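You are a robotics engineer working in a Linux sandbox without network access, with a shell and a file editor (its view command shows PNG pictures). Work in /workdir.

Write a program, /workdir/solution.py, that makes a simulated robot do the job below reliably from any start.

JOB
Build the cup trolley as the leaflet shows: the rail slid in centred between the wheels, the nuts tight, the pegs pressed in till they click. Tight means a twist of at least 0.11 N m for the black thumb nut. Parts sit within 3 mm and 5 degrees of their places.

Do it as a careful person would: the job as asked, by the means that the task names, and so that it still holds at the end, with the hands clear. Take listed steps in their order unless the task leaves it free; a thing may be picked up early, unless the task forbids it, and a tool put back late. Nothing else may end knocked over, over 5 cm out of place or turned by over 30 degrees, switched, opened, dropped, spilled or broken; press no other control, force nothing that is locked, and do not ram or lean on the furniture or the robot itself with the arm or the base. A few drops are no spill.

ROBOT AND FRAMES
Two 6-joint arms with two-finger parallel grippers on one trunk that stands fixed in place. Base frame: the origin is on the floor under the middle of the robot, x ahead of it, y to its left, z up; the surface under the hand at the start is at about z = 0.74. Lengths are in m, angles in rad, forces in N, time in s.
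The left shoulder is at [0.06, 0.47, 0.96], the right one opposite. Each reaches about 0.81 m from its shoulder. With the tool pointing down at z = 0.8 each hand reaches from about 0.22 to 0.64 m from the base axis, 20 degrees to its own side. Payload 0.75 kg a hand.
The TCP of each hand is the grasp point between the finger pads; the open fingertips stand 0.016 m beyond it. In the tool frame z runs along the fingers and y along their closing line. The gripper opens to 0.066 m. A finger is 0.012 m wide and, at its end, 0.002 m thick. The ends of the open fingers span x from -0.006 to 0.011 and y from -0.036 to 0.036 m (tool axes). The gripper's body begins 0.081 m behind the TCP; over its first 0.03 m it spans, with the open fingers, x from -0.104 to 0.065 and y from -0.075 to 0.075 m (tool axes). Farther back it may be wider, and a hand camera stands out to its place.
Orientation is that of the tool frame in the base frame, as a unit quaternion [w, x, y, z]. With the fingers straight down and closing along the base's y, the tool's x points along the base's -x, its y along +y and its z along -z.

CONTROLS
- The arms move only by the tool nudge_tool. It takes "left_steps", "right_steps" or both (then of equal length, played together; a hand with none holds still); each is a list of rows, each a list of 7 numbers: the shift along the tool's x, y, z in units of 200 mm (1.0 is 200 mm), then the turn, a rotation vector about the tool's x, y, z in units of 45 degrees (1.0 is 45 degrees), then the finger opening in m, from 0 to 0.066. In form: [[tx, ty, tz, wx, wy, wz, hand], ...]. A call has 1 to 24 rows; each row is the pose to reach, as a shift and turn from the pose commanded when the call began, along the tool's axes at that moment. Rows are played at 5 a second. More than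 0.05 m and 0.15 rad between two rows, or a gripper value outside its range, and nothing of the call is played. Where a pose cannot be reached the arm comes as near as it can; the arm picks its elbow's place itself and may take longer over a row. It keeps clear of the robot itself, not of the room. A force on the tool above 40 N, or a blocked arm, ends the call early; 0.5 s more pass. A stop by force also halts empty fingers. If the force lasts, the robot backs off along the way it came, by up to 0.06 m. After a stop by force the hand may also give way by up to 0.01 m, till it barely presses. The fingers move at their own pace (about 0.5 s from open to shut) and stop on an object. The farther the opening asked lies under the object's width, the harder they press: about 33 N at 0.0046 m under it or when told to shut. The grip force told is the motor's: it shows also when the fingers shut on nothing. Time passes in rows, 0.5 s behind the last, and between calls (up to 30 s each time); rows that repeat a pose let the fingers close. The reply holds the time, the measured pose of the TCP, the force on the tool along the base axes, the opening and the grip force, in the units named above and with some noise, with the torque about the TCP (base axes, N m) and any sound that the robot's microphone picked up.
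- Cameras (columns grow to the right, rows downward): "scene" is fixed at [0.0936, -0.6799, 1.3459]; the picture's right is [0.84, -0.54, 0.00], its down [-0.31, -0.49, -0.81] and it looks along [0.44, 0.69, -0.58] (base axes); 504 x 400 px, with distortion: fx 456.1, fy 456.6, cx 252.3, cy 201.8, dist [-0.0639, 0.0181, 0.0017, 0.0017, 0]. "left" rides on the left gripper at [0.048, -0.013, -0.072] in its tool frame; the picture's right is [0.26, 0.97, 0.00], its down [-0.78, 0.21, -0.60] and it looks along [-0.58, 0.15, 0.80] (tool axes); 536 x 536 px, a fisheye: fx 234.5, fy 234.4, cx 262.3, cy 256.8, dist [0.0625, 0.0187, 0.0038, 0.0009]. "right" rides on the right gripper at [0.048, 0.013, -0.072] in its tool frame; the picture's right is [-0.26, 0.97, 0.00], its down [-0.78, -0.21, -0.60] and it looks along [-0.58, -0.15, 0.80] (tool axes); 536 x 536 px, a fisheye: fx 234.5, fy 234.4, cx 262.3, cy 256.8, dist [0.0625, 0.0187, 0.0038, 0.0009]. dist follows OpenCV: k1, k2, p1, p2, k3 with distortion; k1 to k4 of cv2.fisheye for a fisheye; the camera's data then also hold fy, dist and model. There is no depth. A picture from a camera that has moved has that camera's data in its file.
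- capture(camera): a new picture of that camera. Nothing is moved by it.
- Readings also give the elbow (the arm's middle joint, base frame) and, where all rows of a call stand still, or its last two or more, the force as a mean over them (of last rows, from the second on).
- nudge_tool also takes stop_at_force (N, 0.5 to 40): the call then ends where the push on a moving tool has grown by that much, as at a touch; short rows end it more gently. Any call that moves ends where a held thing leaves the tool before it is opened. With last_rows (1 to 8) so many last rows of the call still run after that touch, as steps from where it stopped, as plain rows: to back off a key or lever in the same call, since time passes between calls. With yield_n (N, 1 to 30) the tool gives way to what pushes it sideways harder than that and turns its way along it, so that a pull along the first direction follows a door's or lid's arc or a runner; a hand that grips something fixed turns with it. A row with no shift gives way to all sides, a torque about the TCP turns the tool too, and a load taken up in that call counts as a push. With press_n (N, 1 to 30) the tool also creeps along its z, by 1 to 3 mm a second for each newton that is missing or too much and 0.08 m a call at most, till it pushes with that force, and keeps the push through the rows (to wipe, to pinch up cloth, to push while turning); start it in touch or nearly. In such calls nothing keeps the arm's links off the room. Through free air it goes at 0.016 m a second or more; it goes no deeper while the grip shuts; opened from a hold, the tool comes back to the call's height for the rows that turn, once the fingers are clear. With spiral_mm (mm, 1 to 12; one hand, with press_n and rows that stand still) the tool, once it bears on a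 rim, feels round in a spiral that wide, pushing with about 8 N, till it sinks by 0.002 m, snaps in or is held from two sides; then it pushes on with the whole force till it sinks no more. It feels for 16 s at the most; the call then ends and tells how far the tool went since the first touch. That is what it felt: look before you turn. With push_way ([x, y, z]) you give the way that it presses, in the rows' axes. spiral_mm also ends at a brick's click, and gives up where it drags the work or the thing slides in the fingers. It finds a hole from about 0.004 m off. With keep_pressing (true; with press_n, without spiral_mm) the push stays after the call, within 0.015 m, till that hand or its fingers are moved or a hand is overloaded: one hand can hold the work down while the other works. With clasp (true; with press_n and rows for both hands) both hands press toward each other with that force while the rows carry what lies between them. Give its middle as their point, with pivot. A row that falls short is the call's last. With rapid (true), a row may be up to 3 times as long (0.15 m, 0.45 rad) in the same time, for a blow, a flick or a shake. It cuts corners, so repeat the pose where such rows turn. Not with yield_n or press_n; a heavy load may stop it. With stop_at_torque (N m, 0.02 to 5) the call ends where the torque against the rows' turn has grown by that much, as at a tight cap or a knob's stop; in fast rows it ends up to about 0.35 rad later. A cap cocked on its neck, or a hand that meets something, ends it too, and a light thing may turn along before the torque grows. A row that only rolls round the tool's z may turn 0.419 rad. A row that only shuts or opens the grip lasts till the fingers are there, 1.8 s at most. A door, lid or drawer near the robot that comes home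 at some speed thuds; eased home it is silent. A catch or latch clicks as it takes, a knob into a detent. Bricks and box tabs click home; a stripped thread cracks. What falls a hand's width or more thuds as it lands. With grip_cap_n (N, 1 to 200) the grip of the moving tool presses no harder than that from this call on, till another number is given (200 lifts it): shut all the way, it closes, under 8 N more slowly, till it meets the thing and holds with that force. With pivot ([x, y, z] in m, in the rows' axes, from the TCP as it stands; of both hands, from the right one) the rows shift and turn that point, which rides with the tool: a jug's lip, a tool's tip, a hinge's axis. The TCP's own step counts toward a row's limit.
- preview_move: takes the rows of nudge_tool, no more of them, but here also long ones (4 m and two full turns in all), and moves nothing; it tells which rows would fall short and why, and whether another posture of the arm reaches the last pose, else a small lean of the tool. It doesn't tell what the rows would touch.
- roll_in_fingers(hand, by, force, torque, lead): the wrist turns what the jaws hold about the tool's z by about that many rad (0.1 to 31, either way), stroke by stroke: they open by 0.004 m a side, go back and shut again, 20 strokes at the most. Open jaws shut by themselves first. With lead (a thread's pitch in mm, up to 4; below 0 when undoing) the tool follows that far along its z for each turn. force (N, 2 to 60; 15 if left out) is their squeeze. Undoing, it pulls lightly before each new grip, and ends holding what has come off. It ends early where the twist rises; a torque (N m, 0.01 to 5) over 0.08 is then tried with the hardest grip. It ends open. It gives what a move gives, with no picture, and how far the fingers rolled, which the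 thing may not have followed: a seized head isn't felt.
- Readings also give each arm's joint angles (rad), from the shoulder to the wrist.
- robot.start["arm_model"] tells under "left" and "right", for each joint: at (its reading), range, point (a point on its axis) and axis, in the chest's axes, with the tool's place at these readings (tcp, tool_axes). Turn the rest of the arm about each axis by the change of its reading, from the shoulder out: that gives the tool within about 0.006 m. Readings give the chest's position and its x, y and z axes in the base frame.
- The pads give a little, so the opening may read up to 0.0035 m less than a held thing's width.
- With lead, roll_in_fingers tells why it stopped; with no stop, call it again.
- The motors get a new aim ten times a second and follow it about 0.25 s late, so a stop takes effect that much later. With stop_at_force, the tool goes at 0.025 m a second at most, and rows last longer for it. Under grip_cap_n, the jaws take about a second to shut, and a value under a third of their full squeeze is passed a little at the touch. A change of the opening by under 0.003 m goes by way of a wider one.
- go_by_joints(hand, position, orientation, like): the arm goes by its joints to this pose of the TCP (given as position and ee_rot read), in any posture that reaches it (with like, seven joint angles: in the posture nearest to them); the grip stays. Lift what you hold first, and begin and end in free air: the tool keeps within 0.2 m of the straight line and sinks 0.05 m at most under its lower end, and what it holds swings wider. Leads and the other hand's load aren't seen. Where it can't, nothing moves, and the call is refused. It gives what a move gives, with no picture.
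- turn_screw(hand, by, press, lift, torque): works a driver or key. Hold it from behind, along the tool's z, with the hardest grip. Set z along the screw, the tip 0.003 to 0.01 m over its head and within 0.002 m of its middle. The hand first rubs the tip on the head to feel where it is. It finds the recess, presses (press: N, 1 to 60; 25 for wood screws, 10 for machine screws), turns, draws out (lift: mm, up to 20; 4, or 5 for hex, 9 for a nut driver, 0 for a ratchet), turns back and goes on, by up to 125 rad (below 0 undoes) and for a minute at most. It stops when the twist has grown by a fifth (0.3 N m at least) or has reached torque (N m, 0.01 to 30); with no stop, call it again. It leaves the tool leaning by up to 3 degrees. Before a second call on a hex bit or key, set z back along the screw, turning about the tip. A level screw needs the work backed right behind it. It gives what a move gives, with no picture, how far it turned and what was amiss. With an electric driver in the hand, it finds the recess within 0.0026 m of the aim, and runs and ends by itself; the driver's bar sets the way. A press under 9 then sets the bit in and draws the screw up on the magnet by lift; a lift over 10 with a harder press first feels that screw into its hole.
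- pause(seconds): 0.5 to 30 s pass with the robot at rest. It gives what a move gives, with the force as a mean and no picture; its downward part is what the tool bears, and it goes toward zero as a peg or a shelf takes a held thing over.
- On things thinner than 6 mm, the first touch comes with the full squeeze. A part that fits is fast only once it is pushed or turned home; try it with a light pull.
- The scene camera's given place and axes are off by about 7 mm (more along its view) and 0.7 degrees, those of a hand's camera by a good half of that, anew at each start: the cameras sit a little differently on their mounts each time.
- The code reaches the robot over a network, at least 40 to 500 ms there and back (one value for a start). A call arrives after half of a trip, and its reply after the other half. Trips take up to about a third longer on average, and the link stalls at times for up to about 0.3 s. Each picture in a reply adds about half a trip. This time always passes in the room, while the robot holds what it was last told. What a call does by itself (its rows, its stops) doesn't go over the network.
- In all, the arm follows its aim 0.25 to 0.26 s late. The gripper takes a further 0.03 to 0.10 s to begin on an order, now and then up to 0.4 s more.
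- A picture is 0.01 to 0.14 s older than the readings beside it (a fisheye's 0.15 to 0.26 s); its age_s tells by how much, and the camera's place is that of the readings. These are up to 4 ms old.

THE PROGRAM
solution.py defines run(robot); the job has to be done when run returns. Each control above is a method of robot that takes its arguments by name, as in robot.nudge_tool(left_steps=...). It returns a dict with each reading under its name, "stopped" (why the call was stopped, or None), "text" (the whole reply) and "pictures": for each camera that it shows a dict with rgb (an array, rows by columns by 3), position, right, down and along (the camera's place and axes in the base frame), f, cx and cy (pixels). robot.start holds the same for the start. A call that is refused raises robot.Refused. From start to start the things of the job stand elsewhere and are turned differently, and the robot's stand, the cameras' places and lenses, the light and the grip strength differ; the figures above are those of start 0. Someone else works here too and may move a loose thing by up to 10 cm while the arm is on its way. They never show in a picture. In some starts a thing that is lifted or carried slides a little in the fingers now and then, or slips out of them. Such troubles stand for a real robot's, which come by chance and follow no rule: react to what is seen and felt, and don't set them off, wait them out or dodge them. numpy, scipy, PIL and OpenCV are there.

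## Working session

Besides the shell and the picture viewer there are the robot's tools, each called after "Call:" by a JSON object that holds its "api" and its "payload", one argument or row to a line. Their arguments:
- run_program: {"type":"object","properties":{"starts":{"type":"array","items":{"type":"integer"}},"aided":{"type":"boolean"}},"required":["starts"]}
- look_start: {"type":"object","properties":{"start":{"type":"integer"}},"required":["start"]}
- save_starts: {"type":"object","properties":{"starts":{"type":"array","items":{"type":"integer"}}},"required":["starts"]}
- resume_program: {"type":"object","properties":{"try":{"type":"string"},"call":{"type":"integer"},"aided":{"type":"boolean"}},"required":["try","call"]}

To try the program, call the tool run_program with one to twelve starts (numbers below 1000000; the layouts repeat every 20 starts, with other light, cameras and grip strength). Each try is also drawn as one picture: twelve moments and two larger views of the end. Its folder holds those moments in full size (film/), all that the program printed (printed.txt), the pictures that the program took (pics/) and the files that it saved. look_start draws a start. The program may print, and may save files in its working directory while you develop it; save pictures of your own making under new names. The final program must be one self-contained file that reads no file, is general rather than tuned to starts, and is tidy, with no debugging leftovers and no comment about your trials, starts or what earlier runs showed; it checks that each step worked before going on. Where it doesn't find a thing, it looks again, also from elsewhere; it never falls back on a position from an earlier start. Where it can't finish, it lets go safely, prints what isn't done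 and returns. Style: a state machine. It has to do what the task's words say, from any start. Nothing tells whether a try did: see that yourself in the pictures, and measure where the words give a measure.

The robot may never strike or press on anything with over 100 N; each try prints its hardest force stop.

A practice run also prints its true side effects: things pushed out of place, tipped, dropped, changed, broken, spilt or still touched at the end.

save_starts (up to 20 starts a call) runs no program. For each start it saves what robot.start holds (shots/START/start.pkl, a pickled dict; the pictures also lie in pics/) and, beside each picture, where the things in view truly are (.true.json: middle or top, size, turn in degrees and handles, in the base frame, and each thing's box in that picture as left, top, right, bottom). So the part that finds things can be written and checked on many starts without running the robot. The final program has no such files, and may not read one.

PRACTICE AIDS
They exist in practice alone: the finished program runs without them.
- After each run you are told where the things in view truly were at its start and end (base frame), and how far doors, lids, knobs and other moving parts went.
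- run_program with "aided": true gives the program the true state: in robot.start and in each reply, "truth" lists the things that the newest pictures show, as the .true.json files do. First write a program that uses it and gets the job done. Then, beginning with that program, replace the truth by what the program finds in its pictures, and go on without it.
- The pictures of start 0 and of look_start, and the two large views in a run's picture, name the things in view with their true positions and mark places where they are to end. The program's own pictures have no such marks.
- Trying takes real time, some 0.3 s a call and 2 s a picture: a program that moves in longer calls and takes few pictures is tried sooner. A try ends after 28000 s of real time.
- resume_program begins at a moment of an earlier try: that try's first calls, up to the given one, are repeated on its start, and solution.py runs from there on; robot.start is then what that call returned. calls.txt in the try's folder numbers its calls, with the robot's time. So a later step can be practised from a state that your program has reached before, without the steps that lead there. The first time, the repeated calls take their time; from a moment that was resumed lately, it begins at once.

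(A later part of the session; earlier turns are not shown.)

View /workdir/v/s0.png

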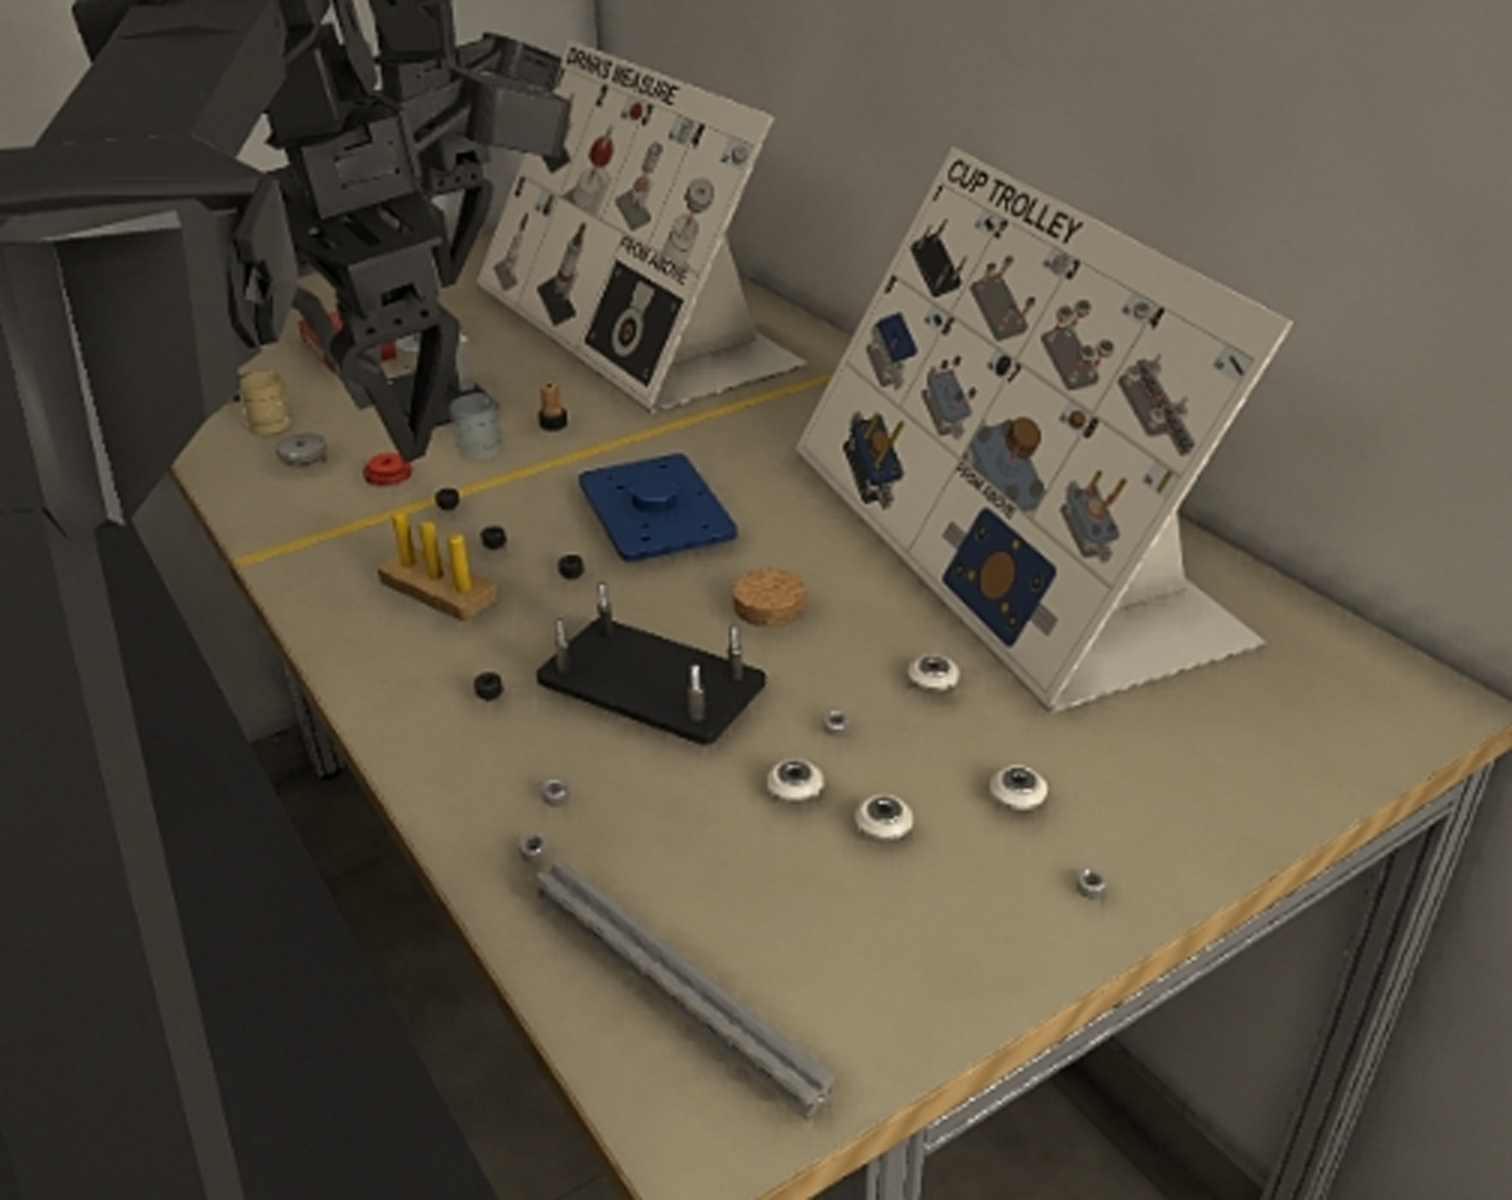

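```bash
cd /workdir; python3 -c "
import cv2, numpy as np
for k in range(0,20,6):
    ims=[]
    for s in range(k,k+6):
        if s<20:
            im=cv2.imread(f'shots/{s}/pics/000_scene.png'); cv2.putText(im,str(s),(10,380),0,1,(0,255,255),2)
        else: im=np.zeros((400,504,3),np.uint8)
        ims.append(im)
    cv2.imwrite(f'v/m{k}.png',np.vstack([np.hstack(ims[:3]),np.hstack(ims[3:])]))
"
python3 - <<'E'
import json,pickle,glob
for s in range(20):
    T={}
    for c in ['scene','left','right']:
        for t in json.load(open(f'/workdir/shots/{s}/pics/000_{c}.true.json'))['things']:
            T[(t['name'],tuple(t['centre']))]=t
    st=pickle.load(open(f'/workdir/shots/{s}/start.pkl','rb'))
    print('==',s,st['left_position'],st['right_position'],st['chest position'],st['pictures']['scene']['position'])
    names=sorted(set(k[0] for k in T))
    for n in names:
        ts=[t for k,t in T.items() if k[0]==n]
        print('  ',n,ts[0]['size'],ts[0]['foot_top_z'],[(t['centre'][0],t['centre'][1],int(t['yaw'])) if len(ts)==1 else (t['centre'][0],t['centre'][1]) for t in ts])
E
```

```text
== 0 [0.4123, 0.2305, 1.0129] [0.273, -0.0962, 1.0629] [-0.0001, -0.0, 0.96] [ 0.0936 -0.6799  1.3459]
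   aluminium spacer [0.017, 0.017, 0.009] [0.74, 0.749] [(0.573, -0.302), (0.345, -0.047), (0.31, -0.085), (0.536, -0.094)]
   black axle plate [0.15, 0.084, 0.056] [0.74, 0.796] [(0.455, 0.02, -63)]
   black thumb nut [0.02, 0.02, 0.014] [0.74, 0.754] [(0.435, 0.347), (0.441, 0.263), (0.474, 0.184), (0.354, 0.077)]
   blue trolley deck [0.15, 0.102, 0.024] [0.74, 0.764] [(0.58, 0.231, -102)]
   cork cup pad [0.056, 0.056, 0.017] [0.74, 0.757] [(0.581, 0.055, 52)]
   slotted aluminium rail [0.22, 0.02, 0.02] [0.74, 0.76] [(0.328, -0.228, -78)]
   white rail wheel [0.036, 0.036, 0.016] [0.74, 0.756] [(0.477, -0.13), (0.624, -0.092), (0.592, -0.217), (0.504, -0.19)]
== 1 [0.326, 0.1391, 1.05] [0.2718, -0.1015, 1.0599] [0.0001, -0.0, 0.96] [ 0.1374 -0.6716  1.3901]
   aluminium spacer [0.017, 0.017, 0.009] [0.74, 0.749] [(0.593, -0.157), (0.377, -0.039), (0.482, -0.376), (0.502, -0.155)]
   black axle plate [0.15, 0.084, 0.056] [0.74, 0.796] [(0.55, -0.051, 23)]
   black thumb nut [0.02, 0.02, 0.014] [0.74, 0.754] [(0.442, 0.206), (0.548, 0.058), (0.326, 0.059), (0.493, 0.088)]
   blue trolley deck [0.15, 0.102, 0.024] [0.74, 0.764] [(0.56, 0.205, -101)]
   cork cup pad [0.056, 0.056, 0.017] [0.74, 0.757] [(0.398, 0.036, -115)]
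   slotted aluminium rail [0.22, 0.02, 0.02] [0.74, 0.76] [(0.378, -0.294, -122)]
   white rail wheel [0.036, 0.036, 0.016] [0.74, 0.756] [(0.515, -0.209), (0.544, -0.261), (0.596, -0.331), (0.601, -0.215)]
== 2 [0.2708, 0.1048, 1.0737] [0.3732, -0.1893, 1.0232] [-0.0002, 0.0, 0.9601] [ 0.1809 -0.649   1.4275]
   aluminium spacer [0.017, 0.017, 0.009] [0.74, 0.749] [(0.412, -0.061), (0.519, -0.298), (0.386, -0.1), (0.662, -0.301)]
   black axle plate [0.15, 0.084, 0.056] [0.74, 0.796] [(0.512, -0.041, -88)]
   black thumb nut [0.02, 0.02, 0.014] [0.74, 0.754] [(0.432, 0.249), (0.375, 0.096), (0.449, 0.163), (0.452, 0.07)]
   blue trolley deck [0.15, 0.102, 0.024] [0.74, 0.764] [(0.564, 0.225, 64)]
   cork cup pad [0.056, 0.056, 0.017] [0.74, 0.757] [(0.364, 0.303, -83)]
   slotted aluminium rail [0.22, 0.02, 0.02] [0.74, 0.76] [(0.365, -0.273, -60)]
   white rail wheel [0.036, 0.036, 0.016] [0.74, 0.756] [(0.608, -0.068), (0.623, -0.129), (0.535, -0.229), (0.61, -0.224)]
== 3 [0.3305, 0.1272, 1.0268] [0.2721, -0.0997, 1.0631] [-0.0002, -0.0001, 0.9601] [0.2743 0.6265 1.4519]
   aluminium spacer [0.017, 0.017, 0.009] [0.74, 0.749] [(0.453, -0.111), (0.378, -0.321), (0.343, -0.227), (0.362, 0.028)]
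   black axle plate [0.15, 0.084, 0.056] [0.74, 0.796] [(0.494, 0.004, -86)]
   black thumb nut [0.02, 0.02, 0.014] [0.74, 0.754] [(0.404, 0.236), (0.291, 0.096), (0.299, 0.149), (0.434, 0.118)]
   blue trolley deck [0.15, 0.102, 0.024] [0.74, 0.764] [(0.517, 0.272, 164)]
   cork cup pad [0.056, 0.056, 0.017] [0.74, 0.757] [(0.267, -0.142, 49)]
   slotted aluminium rail [0.22, 0.02, 0.02] [0.74, 0.76] [(0.389, -0.15, -93)]
   white rail wheel [0.036, 0.036, 0.016] [0.74, 0.756] [(0.46, -0.163), (0.479, -0.235), (0.449, -0.324), (0.543, -0.227)]
== 4 [0.3299, 0.1285, 1.0161] [0.333, -0.1202, 1.0273] [-0.0, 0.0002, 0.9602] [ 0.1553 -0.707   1.4795]
   aluminium spacer [0.017, 0.017, 0.009] [0.74, 0.749] [(0.469, -0.407), (0.431, -0.209), (0.634, -0.404), (0.622, -0.242)]
   black axle plate [0.15, 0.084, 0.056] [0.74, 0.796] [(0.531, -0.06, -173)]
   black thumb nut [0.02, 0.02, 0.014] [0.74, 0.754] [(0.402, 0.178), (0.391, 0.076), (0.44, 0.105), (0.474, 0.04)]
   blue trolley deck [0.15, 0.102, 0.024] [0.74, 0.764] [(0.557, 0.162, 83)]
   cork cup pad [0.056, 0.056, 0.017] [0.74, 0.757] [(0.303, -0.025, -113)]
   slotted aluminium rail [0.22, 0.02, 0.02] [0.74, 0.76] [(0.332, -0.289, -119)]
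   white rail wheel [0.036, 0.036, 0.016] [0.74, 0.756] [(0.488, -0.21), (0.566, -0.162), (0.556, -0.322), (0.623, -0.172)]
== 5 [0.3265, 0.1375, 0.9946] [0.3301, -0.1265, 1.0051] [0.0, -0.0001, 0.96] [0.1803 0.6447 1.4065]
   aluminium spacer [0.017, 0.017, 0.009] [0.74, 0.749] [(0.343, -0.065), (0.398, -0.217), (0.371, 0.046), (0.268, -0.076)]
   black axle plate [0.15, 0.084, 0.056] [0.74, 0.796] [(0.501, -0.038, -48)]
   black thumb nut [0.02, 0.02, 0.014] [0.74, 0.754] [(0.407, 0.294), (0.409, 0.225), (0.298, 0.025), (0.435, 0.11)]
   blue trolley deck [0.15, 0.102, 0.024] [0.74, 0.764] [(0.533, 0.235, -106)]
   cork cup pad [0.056, 0.056, 0.017] [0.74, 0.757] [(0.275, 0.215, -168)]
   slotted aluminium rail [0.22, 0.02, 0.02] [0.74, 0.76] [(0.313, -0.252, -80)]
   white rail wheel [0.036, 0.036, 0.016] [0.74, 0.756] [(0.493, -0.17), (0.412, -0.272), (0.566, -0.31), (0.552, -0.22)]
== 6 [0.3378, 0.1059, 0.9803] [0.3862, -0.284, 1.0793] [0.0, 0.0001, 0.9601] [ 0.1584 -0.7286  1.383 ]
   aluminium spacer [0.017, 0.017, 0.009] [0.74, 0.749] [(0.399, -0.165), (0.401, -0.122), (0.355, -0.158), (0.312, -0.108)]
   black axle plate [0.15, 0.084, 0.056] [0.74, 0.796] [(0.516, -0.093, -102)]
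   black thumb nut [0.02, 0.02, 0.014] [0.74, 0.754] [(0.419, 0.175), (0.396, 0.12), (0.414, 0.074), (0.459, 0.093)]
   blue trolley deck [0.15, 0.102, 0.024] [0.74, 0.764] [(0.563, 0.164, -80)]
   cork cup pad [0.056, 0.056, 0.017] [0.74, 0.757] [(0.403, -0.05, 27)]
   slotted aluminium rail [0.22, 0.02, 0.02] [0.74, 0.76] [(0.376, -0.324, -98)]
   white rail wheel [0.036, 0.036, 0.016] [0.74, 0.756] [(0.517, -0.214), (0.511, -0.272), (0.493, -0.364), (0.62, -0.216)]
== 7 [0.3623, 0.2088, 0.9923] [0.2681, -0.1126, 1.0661] [0.0001, 0.0001, 0.96] [ 0.3819 -0.6003  1.4713]
   aluminium spacer [0.017, 0.017, 0.009] [0.74, 0.749] [(0.359, 0.08), (0.598, -0.069), (0.357, 0.0), (0.345, -0.054)]
   black axle plate [0.15, 0.084, 0.056] [0.74, 0.796] [(0.478, 0.052, 171)]
   black thumb nut [0.02, 0.02, 0.014] [0.74, 0.754] [(0.437, 0.341), (0.382, 0.281), (0.438, 0.191), (0.419, 0.142)]
   blue trolley deck [0.15, 0.102, 0.024] [0.74, 0.764] [(0.568, 0.234, 98)]
   cork cup pad [0.056, 0.056, 0.017] [0.74, 0.757] [(0.316, 0.29, 163)]
   slotted aluminium rail [0.22, 0.02, 0.02] [0.74, 0.76] [(0.397, -0.195, 100)]
   white rail wheel [0.036, 0.036, 0.016] [0.74, 0.756] [(0.491, -0.073), (0.537, -0.178), (0.584, -0.277), (0.609, -0.201)]
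== 8 [0.342, 0.0916, 1.0223] [0.3122, -0.167, 1.0748] [0.0001, -0.0, 0.9599] [ 0.196  -0.7576  1.473 ]
   aluminium spacer [0.017, 0.017, 0.009] [0.74, 0.749] [(0.557, -0.099), (0.443, 0.012), (0.294, -0.165), (0.574, -0.281)]
   black axle plate [0.15, 0.084, 0.056] [0.74, 0.796] [(0.478, -0.096, -90)]
   black thumb nut [0.02, 0.02, 0.014] [0.74, 0.754] [(0.334, 0.219), (0.394, 0.155), (0.552, -0.011), (0.348, -0.024)]
   blue trolley deck [0.15, 0.102, 0.024] [0.74, 0.764] [(0.563, 0.125, 5)]
   cork cup pad [0.056, 0.056, 0.017] [0.74, 0.757] [(0.33, -0.094, 40)]
   slotted aluminium rail [0.22, 0.02, 0.02] [0.74, 0.76] [(0.335, -0.298, -122)]
   white rail wheel [0.036, 0.036, 0.016] [0.74, 0.756] [(0.569, -0.178), (0.468, -0.319), (0.529, -0.361), (0.671, -0.166)]
== 9 [0.3304, 0.1285, 1.0026] [0.3309, -0.1259, 0.9897] [0.0001, 0.0001, 0.9599] [ 0.0633 -0.8222  1.1001]
   aluminium spacer [0.017, 0.017, 0.009] [0.74, 0.749] [(0.416, -0.321), (0.275, -0.112), (0.408, -0.367), (0.564, -0.294)]
   black axle plate [0.15, 0.084, 0.056] [0.74, 0.796] [(0.443, -0.059, 171)]
   black thumb nut [0.02, 0.02, 0.014] [0.74, 0.754] [(0.395, 0.297), (0.284, 0.081), (0.328, 0.038), (0.328, 0.109)]
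   blue trolley deck [0.15, 0.102, 0.024] [0.74, 0.764] [(0.523, 0.141, -90)]
   cork cup pad [0.056, 0.056, 0.017] [0.74, 0.757] [(0.258, -0.017, -119)]
   slotted aluminium rail [0.22, 0.02, 0.02] [0.74, 0.76] [(0.288, -0.26, -88)]
   white rail wheel [0.036, 0.036, 0.016] [0.74, 0.756] [(0.383, -0.221), (0.452, -0.148), (0.454, -0.213), (0.585, -0.199)]
== 10 [0.3453, 0.0784, 0.9907] [0.3935, -0.2603, 1.0676] [-0.0, 0.0, 0.9602] [ 0.028  -1.0807  1.5472]
   aluminium spacer [0.017, 0.017, 0.009] [0.74, 0.749] [(0.369, 0.047), (0.424, -0.338), (0.562, -0.377), (0.466, -0.449)]
   black axle plate [0.15, 0.084, 0.056] [0.74, 0.796] [(0.523, -0.121, -120)]
   black thumb nut [0.02, 0.02, 0.014] [0.74, 0.754] [(0.353, 0.112), (0.418, 0.12), (0.361, -0.057), (0.391, -0.11)]
   blue trolley deck [0.15, 0.102, 0.024] [0.74, 0.764] [(0.519, 0.1, -87)]
   cork cup pad [0.056, 0.056, 0.017] [0.74, 0.757] [(0.286, -0.202, -103)]
   slotted aluminium rail [0.22, 0.02, 0.02] [0.74, 0.76] [(0.309, -0.371, -113)]
   white rail wheel [0.036, 0.036, 0.016] [0.74, 0.756] [(0.383, -0.171), (0.453, -0.277), (0.458, -0.395), (0.556, -0.293)]
== 11 [0.3286, 0.1328, 1.0545] [0.3275, -0.1347, 0.9911] [0.0002, 0.0, 0.96] [-0.2068 -0.3604  1.3749]
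   aluminium spacer [0.017, 0.017, 0.009] [0.74, 0.749] [(0.317, 0.101), (0.372, -0.208), (0.547, -0.041), (0.566, -0.086)]
   black axle plate [0.15, 0.084, 0.056] [0.74, 0.796] [(0.429, 0.026, -173)]
   black thumb nut [0.02, 0.02, 0.014] [0.74, 0.754] [(0.443, 0.334), (0.529, 0.127), (0.359, 0.115), (0.428, 0.148)]
   blue trolley deck [0.15, 0.102, 0.024] [0.74, 0.764] [(0.539, 0.26, -93)]
   cork cup pad [0.056, 0.056, 0.017] [0.74, 0.757] [(0.402, -0.122, -86)]
   slotted aluminium rail [0.22, 0.02, 0.02] [0.74, 0.76] [(0.306, -0.216, -94)]
   white rail wheel [0.036, 0.036, 0.016] [0.74, 0.756] [(0.5, -0.123), (0.436, -0.209), (0.506, -0.299), (0.559, -0.22)]
== 12 [0.266, 0.1163, 1.0698] [0.275, -0.0925, 1.056] [-0.0, 0.0001, 0.96] [ 0.2166 -0.7403  1.3714]
   aluminium spacer [0.017, 0.017, 0.009] [0.74, 0.749] [(0.499, -0.306), (0.508, -0.369), (0.356, -0.069), (0.557, -0.273)]
   black axle plate [0.15, 0.084, 0.056] [0.74, 0.796] [(0.473, -0.045, -156)]
   black thumb nut [0.02, 0.02, 0.014] [0.74, 0.754] [(0.406, 0.294), (0.422, 0.247), (0.463, 0.056), (0.392, 0.054)]
   blue trolley deck [0.15, 0.102, 0.024] [0.74, 0.764] [(0.511, 0.174, -90)]
   cork cup pad [0.056, 0.056, 0.017] [0.74, 0.757] [(0.291, -0.048, -167)]
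   slotted aluminium rail [0.22, 0.02, 0.02] [0.74, 0.76] [(0.386, -0.272, -74)]
   white rail wheel [0.036, 0.036, 0.016] [0.74, 0.756] [(0.471, -0.17), (0.471, -0.229), (0.549, -0.321), (0.553, -0.169)]
== 13 [0.3537, 0.0224, 0.996] [0.4481, -0.3381, 0.9965] [-0.0, 0.0001, 0.9599] [ 0.1711 -0.8401  1.3479]
   aluminium spacer [0.017, 0.017, 0.009] [0.74, 0.749] [(0.409, -0.238), (0.283, -0.19), (0.345, -0.449), (0.415, -0.313)]
   black axle plate [0.15, 0.084, 0.056] [0.74, 0.796] [(0.483, -0.122, -91)]
   black thumb nut [0.02, 0.02, 0.014] [0.74, 0.754] [(0.358, 0.114), (0.546, -0.007), (0.441, 0.057), (0.378, -0.122)]
   blue trolley deck [0.15, 0.102, 0.024] [0.74, 0.764] [(0.567, 0.159, 14)]
   cork cup pad [0.056, 0.056, 0.017] [0.74, 0.757] [(0.336, 0.244, -69)]
   slotted aluminium rail [0.22, 0.02, 0.02] [0.74, 0.76] [(0.355, -0.298, -88)]
   white rail wheel [0.036, 0.036, 0.016] [0.74, 0.756] [(0.596, -0.184), (0.53, -0.262), (0.484, -0.404), (0.507, -0.32)]
== 14 [0.3303, 0.1283, 1.0521] [0.4335, -0.2486, 0.9937] [0.0, -0.0001, 0.96] [0.2153 0.793  1.7583]
   aluminium spacer [0.017, 0.017, 0.009] [0.74, 0.749] [(0.491, 0.031), (0.599, -0.31), (0.599, 0.051), (0.616, -0.072)]
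   black axle plate [0.15, 0.084, 0.056] [0.74, 0.796] [(0.477, -0.096, -98)]
   black thumb nut [0.02, 0.02, 0.014] [0.74, 0.754] [(0.424, 0.165), (0.455, 0.236), (0.556, 0.031), (0.366, -0.015)]
   blue trolley deck [0.15, 0.102, 0.024] [0.74, 0.764] [(0.617, 0.197, -124)]
   cork cup pad [0.056, 0.056, 0.017] [0.74, 0.757] [(0.418, 0.08, -106)]
   slotted aluminium rail [0.22, 0.02, 0.02] [0.74, 0.76] [(0.36, -0.229, -98)]
   white rail wheel [0.036, 0.036, 0.016] [0.74, 0.756] [(0.666, -0.081), (0.504, -0.245), (0.693, -0.286), (0.615, -0.16)]
== 15 [0.3409, 0.0964, 1.0152] [0.4413, -0.3057, 0.9907] [0.0001, -0.0002, 0.9601] [0.2315 0.5228 1.4785]
   aluminium spacer [0.017, 0.017, 0.009] [0.74, 0.749] [(0.303, -0.005), (0.554, -0.363), (0.547, -0.435), (0.31, -0.092)]
   black axle plate [0.15, 0.084, 0.056] [0.74, 0.796] [(0.589, -0.073, 99)]
   black thumb nut [0.02, 0.02, 0.014] [0.74, 0.754] [(0.523, 0.077), (0.386, 0.081), (0.444, 0.139), (0.5, 0.007)]
   blue trolley deck [0.15, 0.102, 0.024] [0.74, 0.764] [(0.575, 0.2, -172)]
   cork cup pad [0.056, 0.056, 0.017] [0.74, 0.757] [(0.371, -0.057, -175)]
   slotted aluminium rail [0.22, 0.02, 0.02] [0.74, 0.76] [(0.355, -0.246, -118)]
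   white rail wheel [0.036, 0.036, 0.016] [0.74, 0.756] [(0.493, -0.126), (0.453, -0.337), (0.543, -0.3), (0.58, -0.227)]
== 16 [0.3107, 0.1704, 1.0845] [0.3316, -0.1249, 1.0534] [-0.0, -0.0, 0.9601] [0.1872 0.6949 1.4404]
   aluminium spacer [0.017, 0.017, 0.009] [0.74, 0.749] [(0.478, -0.195), (0.486, -0.28), (0.44, -0.16), (0.395, -0.145)]
   black axle plate [0.15, 0.084, 0.056] [0.74, 0.796] [(0.45, 0.016, -41)]
   black thumb nut [0.02, 0.02, 0.014] [0.74, 0.754] [(0.376, 0.237), (0.387, 0.276), (0.355, 0.167), (0.415, 0.144)]
   blue trolley deck [0.15, 0.102, 0.024] [0.74, 0.764] [(0.516, 0.202, -87)]
   cork cup pad [0.056, 0.056, 0.017] [0.74, 0.757] [(0.375, 0.351, -17)]
   slotted aluminium rail [0.22, 0.02, 0.02] [0.74, 0.76] [(0.294, -0.087, -69)]
   white rail wheel [0.036, 0.036, 0.016] [0.74, 0.756] [(0.46, -0.112), (0.413, -0.226), (0.554, -0.27), (0.546, -0.147)]
== 17 [0.3496, 0.0598, 1.0205] [0.433, -0.3653, 1.0641] [-0.0001, -0.0, 0.96] [0.3816 0.6924 1.3764]
   aluminium spacer [0.017, 0.017, 0.009] [0.74, 0.749] [(0.41, -0.38), (0.422, -0.127), (0.516, -0.303), (0.502, -0.405)]
   black axle plate [0.15, 0.084, 0.056] [0.74, 0.796] [(0.438, -0.264, -93)]
   black thumb nut [0.02, 0.02, 0.014] [0.74, 0.754] [(0.439, 0.248), (0.445, 0.163), (0.425, 0.085), (0.422, -0.01)]
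   blue trolley deck [0.15, 0.102, 0.024] [0.74, 0.764] [(0.563, 0.035, -124)]
   cork cup pad [0.056, 0.056, 0.017] [0.74, 0.757] [(0.355, -0.068, 171)]
   slotted aluminium rail [0.22, 0.02, 0.02] [0.74, 0.76] [(0.31, -0.312, -83)]
   white rail wheel [0.036, 0.036, 0.016] [0.74, 0.756] [(0.568, -0.143), (0.482, -0.138), (0.623, -0.345), (0.53, -0.242)]
== 18 [0.3792, 0.1764, 0.9884] [0.376, -0.1817, 1.0033] [-0.0, 0.0001, 0.9599] [ 0.0062 -0.031   1.7478]
   aluminium spacer [0.017, 0.017, 0.009] [0.74, 0.749] [(0.36, -0.371), (0.522, -0.269), (0.443, -0.295), (0.456, -0.078)]
   black axle plate [0.15, 0.084, 0.056] [0.74, 0.796] [(0.325, -0.029, -169)]
   black thumb nut [0.02, 0.02, 0.014] [0.74, 0.754] [(0.321, 0.285), (0.395, 0.239), (0.317, 0.094), (0.479, 0.023)]
   blue trolley deck [0.15, 0.102, 0.024] [0.74, 0.764] [(0.518, 0.131, -96)]
   cork cup pad [0.056, 0.056, 0.017] [0.74, 0.757] [(0.54, -0.077, 56)]
   slotted aluminium rail [0.22, 0.02, 0.02] [0.74, 0.76] [(0.318, -0.21, -116)]
   white rail wheel [0.036, 0.036, 0.016] [0.74, 0.756] [(0.415, -0.155), (0.463, -0.236), (0.552, -0.325), (0.479, -0.165)]
== 19 [0.375, 0.1844, 0.9857] [0.3633, -0.2069, 1.0309] [0.0001, -0.0001, 0.9599] [ 0.1189 -0.7446  1.2472]
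   aluminium spacer [0.017, 0.017, 0.009] [0.74, 0.749] [(0.383, -0.004), (0.237, 0.028), (0.348, -0.097), (0.578, -0.161)]
   black axle plate [0.15, 0.084, 0.056] [0.74, 0.796] [(0.514, -0.02, -131)]
   black thumb nut [0.02, 0.02, 0.014] [0.74, 0.754] [(0.286, 0.124), (0.353, 0.106), (0.286, 0.08), (0.338, -0.033)]
   blue trolley deck [0.15, 0.102, 0.024] [0.74, 0.764] [(0.504, 0.198, 93)]
   cork cup pad [0.056, 0.056, 0.017] [0.74, 0.757] [(0.269, -0.057, 149)]
   slotted aluminium rail [0.22, 0.02, 0.02] [0.74, 0.76] [(0.303, -0.223, 89)]
   white rail wheel [0.036, 0.036, 0.016] [0.74, 0.756] [(0.45, -0.165), (0.407, -0.228), (0.544, -0.265), (0.52, -0.177)]
```

View /workdir/v/m0.png

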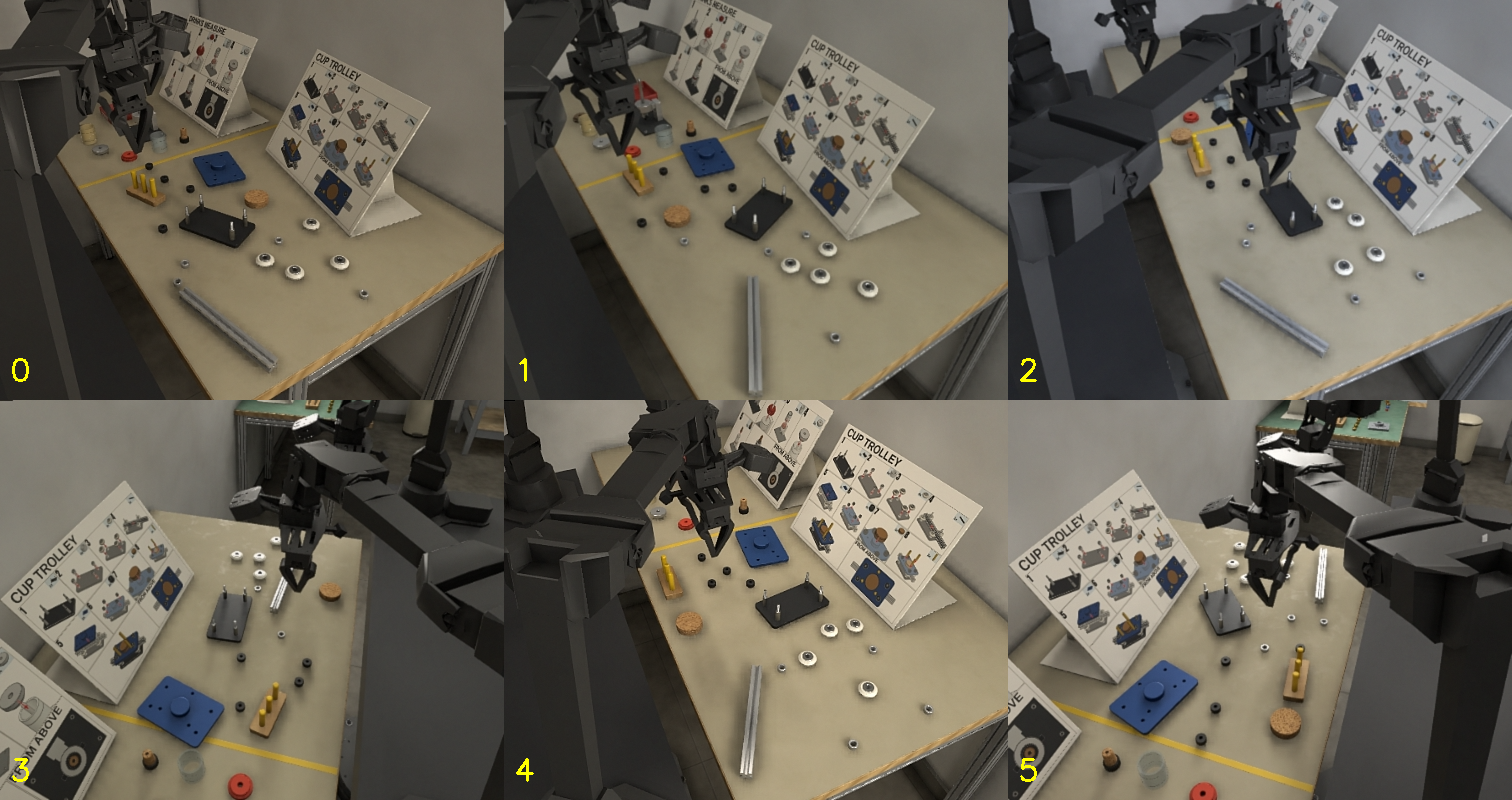

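View /workdir/v/m6.png

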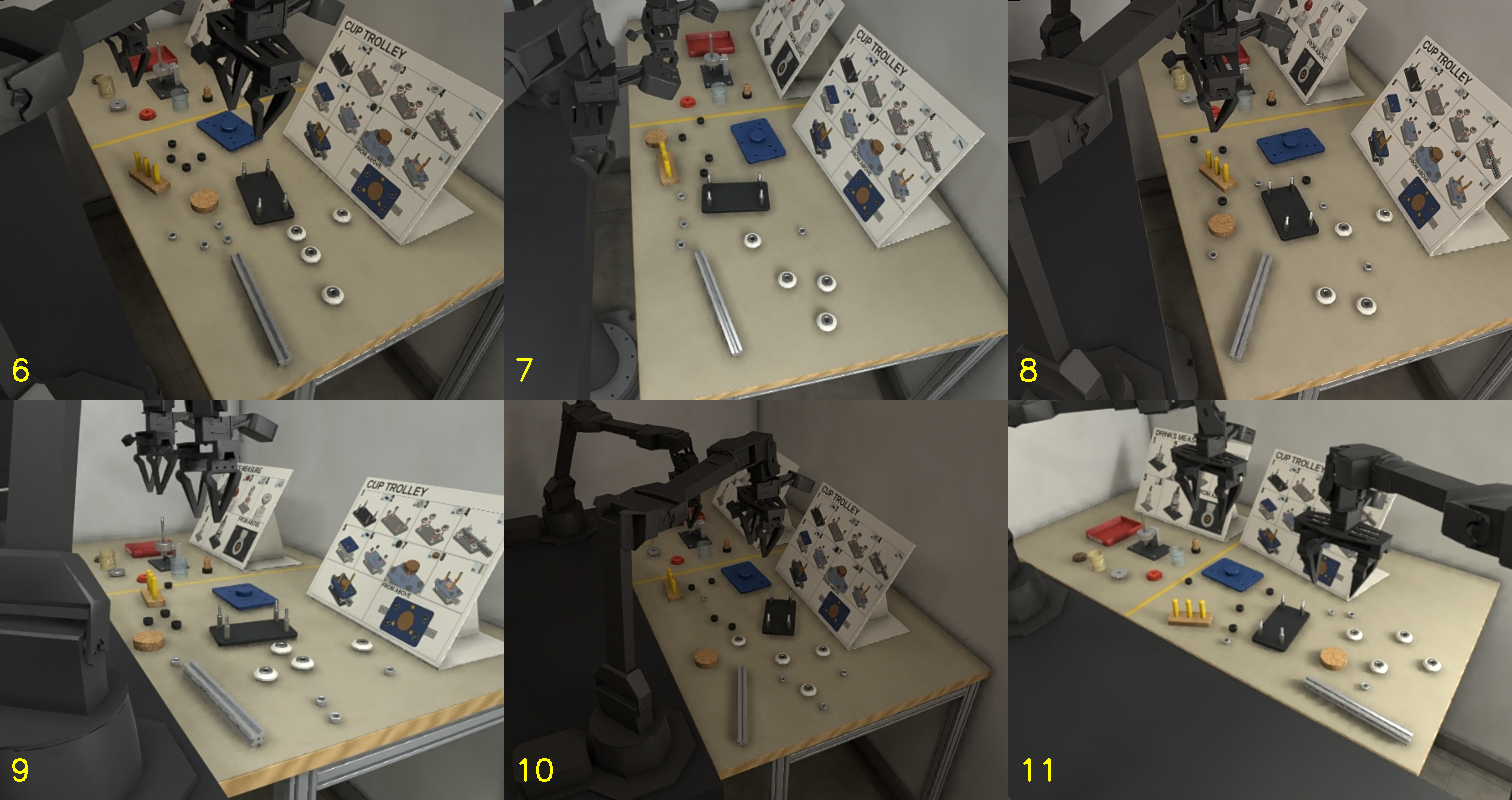

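View /workdir/v/m12.png

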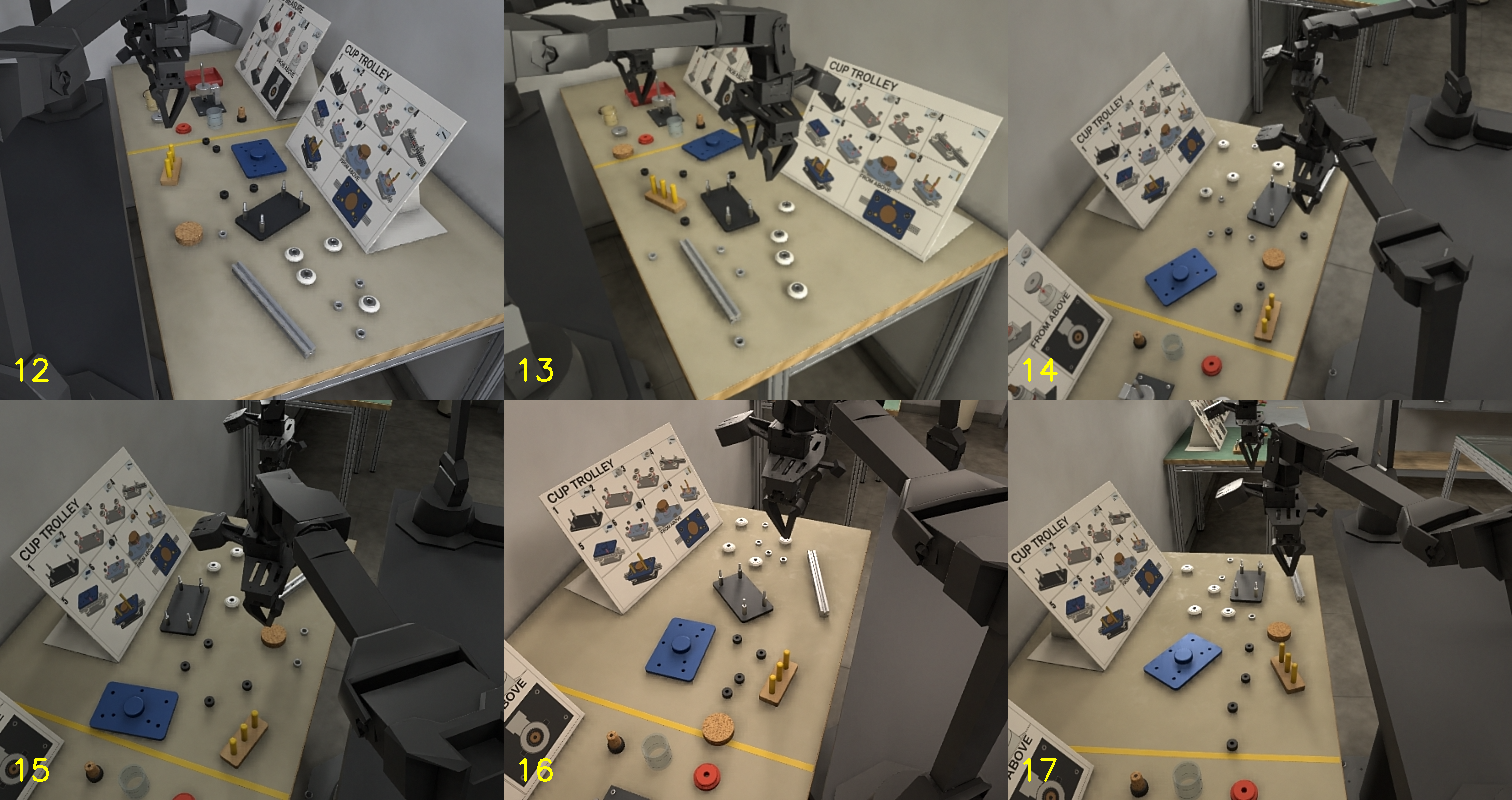

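```bash
cd /workdir; cat > solution.py <<'E'
import numpy as np, json, pickle
from scipy.spatial.transform import Rotation as Rot

def quat(R):
    x,y,z,w=Rot.from_matrix(R).as_quat(); return [w,x,y,z]
def mat(q):
    return Rot.from_quat([q[1],q[2],q[3],q[0]]).as_matrix()
DOWN=np.diag([-1.,1,-1])
def ori(yaw=0,pitch=0):
    return Rot.from_euler('z',yaw,degrees=True).as_matrix()@Rot.from_euler('y',-pitch,degrees=True).as_matrix()@DOWN
def run(robot):
    print(json.dumps(robot.start.get('truth'),indent=0)[:3000])
    print([m for m in dir(robot) if not m.startswith('_')])
    def go(h,p,R,cap=True):
        try:
            r=robot.go_by_joints(hand=h,position=list(p),orientation=quat(R))
        except robot.Refused as e:
            print('refused',p,e); return
        print(p, r['text'])
        if cap:
            r=robot.capture(camera=h)
            print(r['text'])
    go('left',[0.35,0.35,1.0],ori())
    go('right',[0.45,-0.05,0.95],ori(0,40))
    go('right',[0.58,-0.0,0.98],ori(0,30))
    go('right',[0.62,0.05,0.97],ori(0,30))
    go('right',[0.62,-0.08,0.97],ori(0,30))
    go('right',[0.60,0.05,0.88],ori(0,30))
    go('right',[0.60,-0.08,0.88],ori(0,30))
    go('right',[0.455,0.02,0.90],ori(0,0))
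    go('right',[0.455,0.02,0.83],ori(0,0))
    go('right',[0.477,-0.13,0.83],ori(0,0))
    go('right',[0.477,-0.13,0.79],ori(0,0))
    go('right',[0.345,-0.047,0.79],ori(0,0))
    go('right',[0.35,-0.33,0.82],ori(0,0))
    go('left',[0.58,0.231,0.85],ori(0,0))
    go('left',[0.58,0.231,0.80],ori(0,0))
    go('left',[0.441,0.263,0.79],ori(0,0))
    go('left',[0.35,0.2,0.86],ori(0,0))
    robot.capture(camera='scene')
E
```

```text
(no output)
```

Call:
{"api": "run_program", "payload": {
  "starts": [0],
  "aided": true
}}

```text
start 0: the program ran to its end; ended at 16 s after 29 calls; force stops 0; side effects: none; picture: runs/002_start0/film.png
truly, at the start (base frame, m): black axle plate middle [0.455, 0.02, 0.768], turned -63.0 degrees; aluminium spacer middle [0.573, -0.302, 0.744], turned 63.0 degrees; white rail wheel middle [0.477, -0.13, 0.748], turned -95.0 degrees; aluminium spacer middle [0.345, -0.047, 0.744], turned -141.0 degrees; white rail wheel middle [0.624, -0.092, 0.748], turned -89.0 degrees; aluminium spacer middle [0.31, -0.085, 0.744], turned -102.0 degrees; white rail wheel middle [0.592, -0.217, 0.748], turned -59.0 degrees; aluminium spacer middle [0.536, -0.094, 0.744], turned -109.0 degrees; white rail wheel middle [0.504, -0.19, 0.748], turned -113.0 degrees; slotted aluminium rail middle [0.328, -0.228, 0.75], turned -78.0 degrees; blue trolley deck middle [0.58, 0.231, 0.752], turned -102.0 degrees; cork cup pad middle [0.581, 0.055, 0.748], turned 52.0 degrees; black thumb nut middle [0.435, 0.347, 0.747], turned -118.0 degrees; black thumb nut middle [0.441, 0.263, 0.747], turned 164.0 degrees; black thumb nut middle [0.474, 0.184, 0.747], turned -32.0 degrees; black thumb nut middle [0.354, 0.077, 0.747], turned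 -83.0 degrees
truly, at the end (base frame, m): black axle plate middle [0.455, 0.02, 0.768], turned -63.0 degrees; aluminium spacer middle [0.573, -0.302, 0.744], turned 63.0 degrees; white rail wheel middle [0.477, -0.13, 0.748], turned -95.0 degrees; aluminium spacer middle [0.345, -0.047, 0.744], turned -141.0 degrees; white rail wheel middle [0.624, -0.092, 0.748], turned -89.0 degrees; aluminium spacer middle [0.31, -0.085, 0.744], turned -102.0 degrees; white rail wheel middle [0.592, -0.217, 0.748], turned -59.0 degrees; aluminium spacer middle [0.536, -0.094, 0.744], turned -109.0 degrees; white rail wheel middle [0.504, -0.19, 0.748], turned -113.0 degrees; slotted aluminium rail middle [0.328, -0.228, 0.75], turned -78.0 degrees; blue trolley deck middle [0.58, 0.231, 0.752], turned -102.0 degrees; cork cup pad middle [0.581, 0.055, 0.748], turned 52.0 degrees; black thumb nut middle [0.441, 0.263, 0.747], turned 164.0 degrees; black thumb nut middle [0.474, 0.184, 0.747], turned -32.0 degrees; black thumb nut middle [0.354, 0.077, 0.747], turned -83.0 degrees; yellow cup peg middle [0.364, 0.257, 0.774], turned -70.0 degrees
08, 0.16, 0.0]
right_grip_width: 0.066
right_grasp_force: 0.1
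right_joint angles: [0.452, 0.239, 0.0, 2.196, 0.0, 0.744, 0.454]
right_elbow: [0.1763, -0.4133, 1.2376]
chest position: [-0.0001, -0.0, 0.96]
chest axes: [[1.0, 0.0, 0.0], [0.0, 1.0, 0.0], [0.0, 0.0, 1.0]]
taken
[0.58, 0.231, 0.8] clock: 13.3
left_position: [0.5794, 0.233, 0.7978]
left_ee_rot: [-0.004, 0.001, 1.0, 0.003]
left_wrist_force: [3.7, -0.6, 3.4]
left_moment: [0.1, 0.16, -0.01]
left_grip_width: 0.0661
left_grasp_force: 0.0
left_joint angles: [0.428, 0.988, 0.0, 0.846, 0.0, 1.318, 0.426]
left_elbow: [0.3196, 0.3511, 1.0771]
right_position: [0.3446, -0.3316, 0.8095]
right_ee_rot: [-0.016, 0.002, 1.0, -0.008]
right_wrist_force: [5.6, 3.2, -4.4]
right_moment: [-0.08, 0.21, -0.02]
right_grip_width: 0.066
right_grasp_force: 0.0
right_joint angles: [0.452, 0.239, 0.0, 2.196, 0.0, 0.742, 0.454]
right_elbow: [0.1763, -0.4133, 1.2376]
chest position: [-0.0001, -0.0, 0.96]
chest axes: [[1.0, 0.0, 0.0], [0.0, 1.0, 0.0], [0.0, 0.0, 1.0]]
taken
[0.441, 0.263, 0.79] clock: 15.1
left_position: [0.4356, 0.268, 0.7718]
left_ee_rot: [-0.02, 0.001, 1.0, 0.011]
left_wrist_force: [8.8, -4.3, -4.5]
left_moment: [0.19, 0.15, -0.04]
left_grip_width: 0.0661
left_grasp_force: 0.1
left_joint angles: [0.494, 0.59, 0.0, 1.731, 0.0, 0.867, 0.49]
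left_elbow: [0.2519, 0.3677, 1.1773]
right_position: [0.3446, -0.3317, 0.8096]
right_ee_rot: [-0.016, 0.002, 1.0, -0.008]
right_wrist_force: [5.2, 3.1, -3.9]
right_moment: [-0.05, 0.12, 0.0]
right_grip_width: 0.066
right_grasp_force: 0.0
right_joint angles: [0.452, 0.239, 0.0, 2.197, 0.0, 0.742, 0.454]
right_elbow: [0.1763, -0.4133, 1.2376]
chest position: [-0.0001, -0.0, 0.96]
chest axes: [[1.0, 0.0, 0.0], [0.0, 1.0, 0.0], [0.0, 0.0, 1.0]]
taken
[0.35, 0.2, 0.86] clock: 16.2
left_position: [0.35, 0.2029, 0.8443]
left_ee_rot: [-0.011, 0.001, 1.0, 0.011]
left_wrist_force: [6.8, -5.5, -3.1]
left_moment: [-0.15, -0.19, -0.07]
left_grip_width: 0.0661
left_grasp_force: 0.0
left_joint angles: [0.745, 0.351, 0.0, 1.854, 0.0, 0.97, 0.742]
left_elbow: [0.1773, 0.3626, 1.2227]
right_position: [0.3446, -0.3318, 0.8097]
right_ee_rot: [-0.016, 0.002, 1.0, -0.008]
right_wrist_force: [4.8, 3.2, -3.6]
right_moment: [-0.04, 0.16, 0.01]
right_grip_width: 0.066
right_grasp_force: 0.0
right_joint angles: [0.452, 0.237, 0.0, 2.197, 0.0, 0.742, 0.454]
right_elbow: [0.1765, -0.4134, 1.2372]
chest position: [-0.0001, -0.0, 0.96]
chest axes: [[1.0, 0.0, 0.0], [0.0, 1.0, 0.0], [0.0, 0.0, 1.0]]
taken
```

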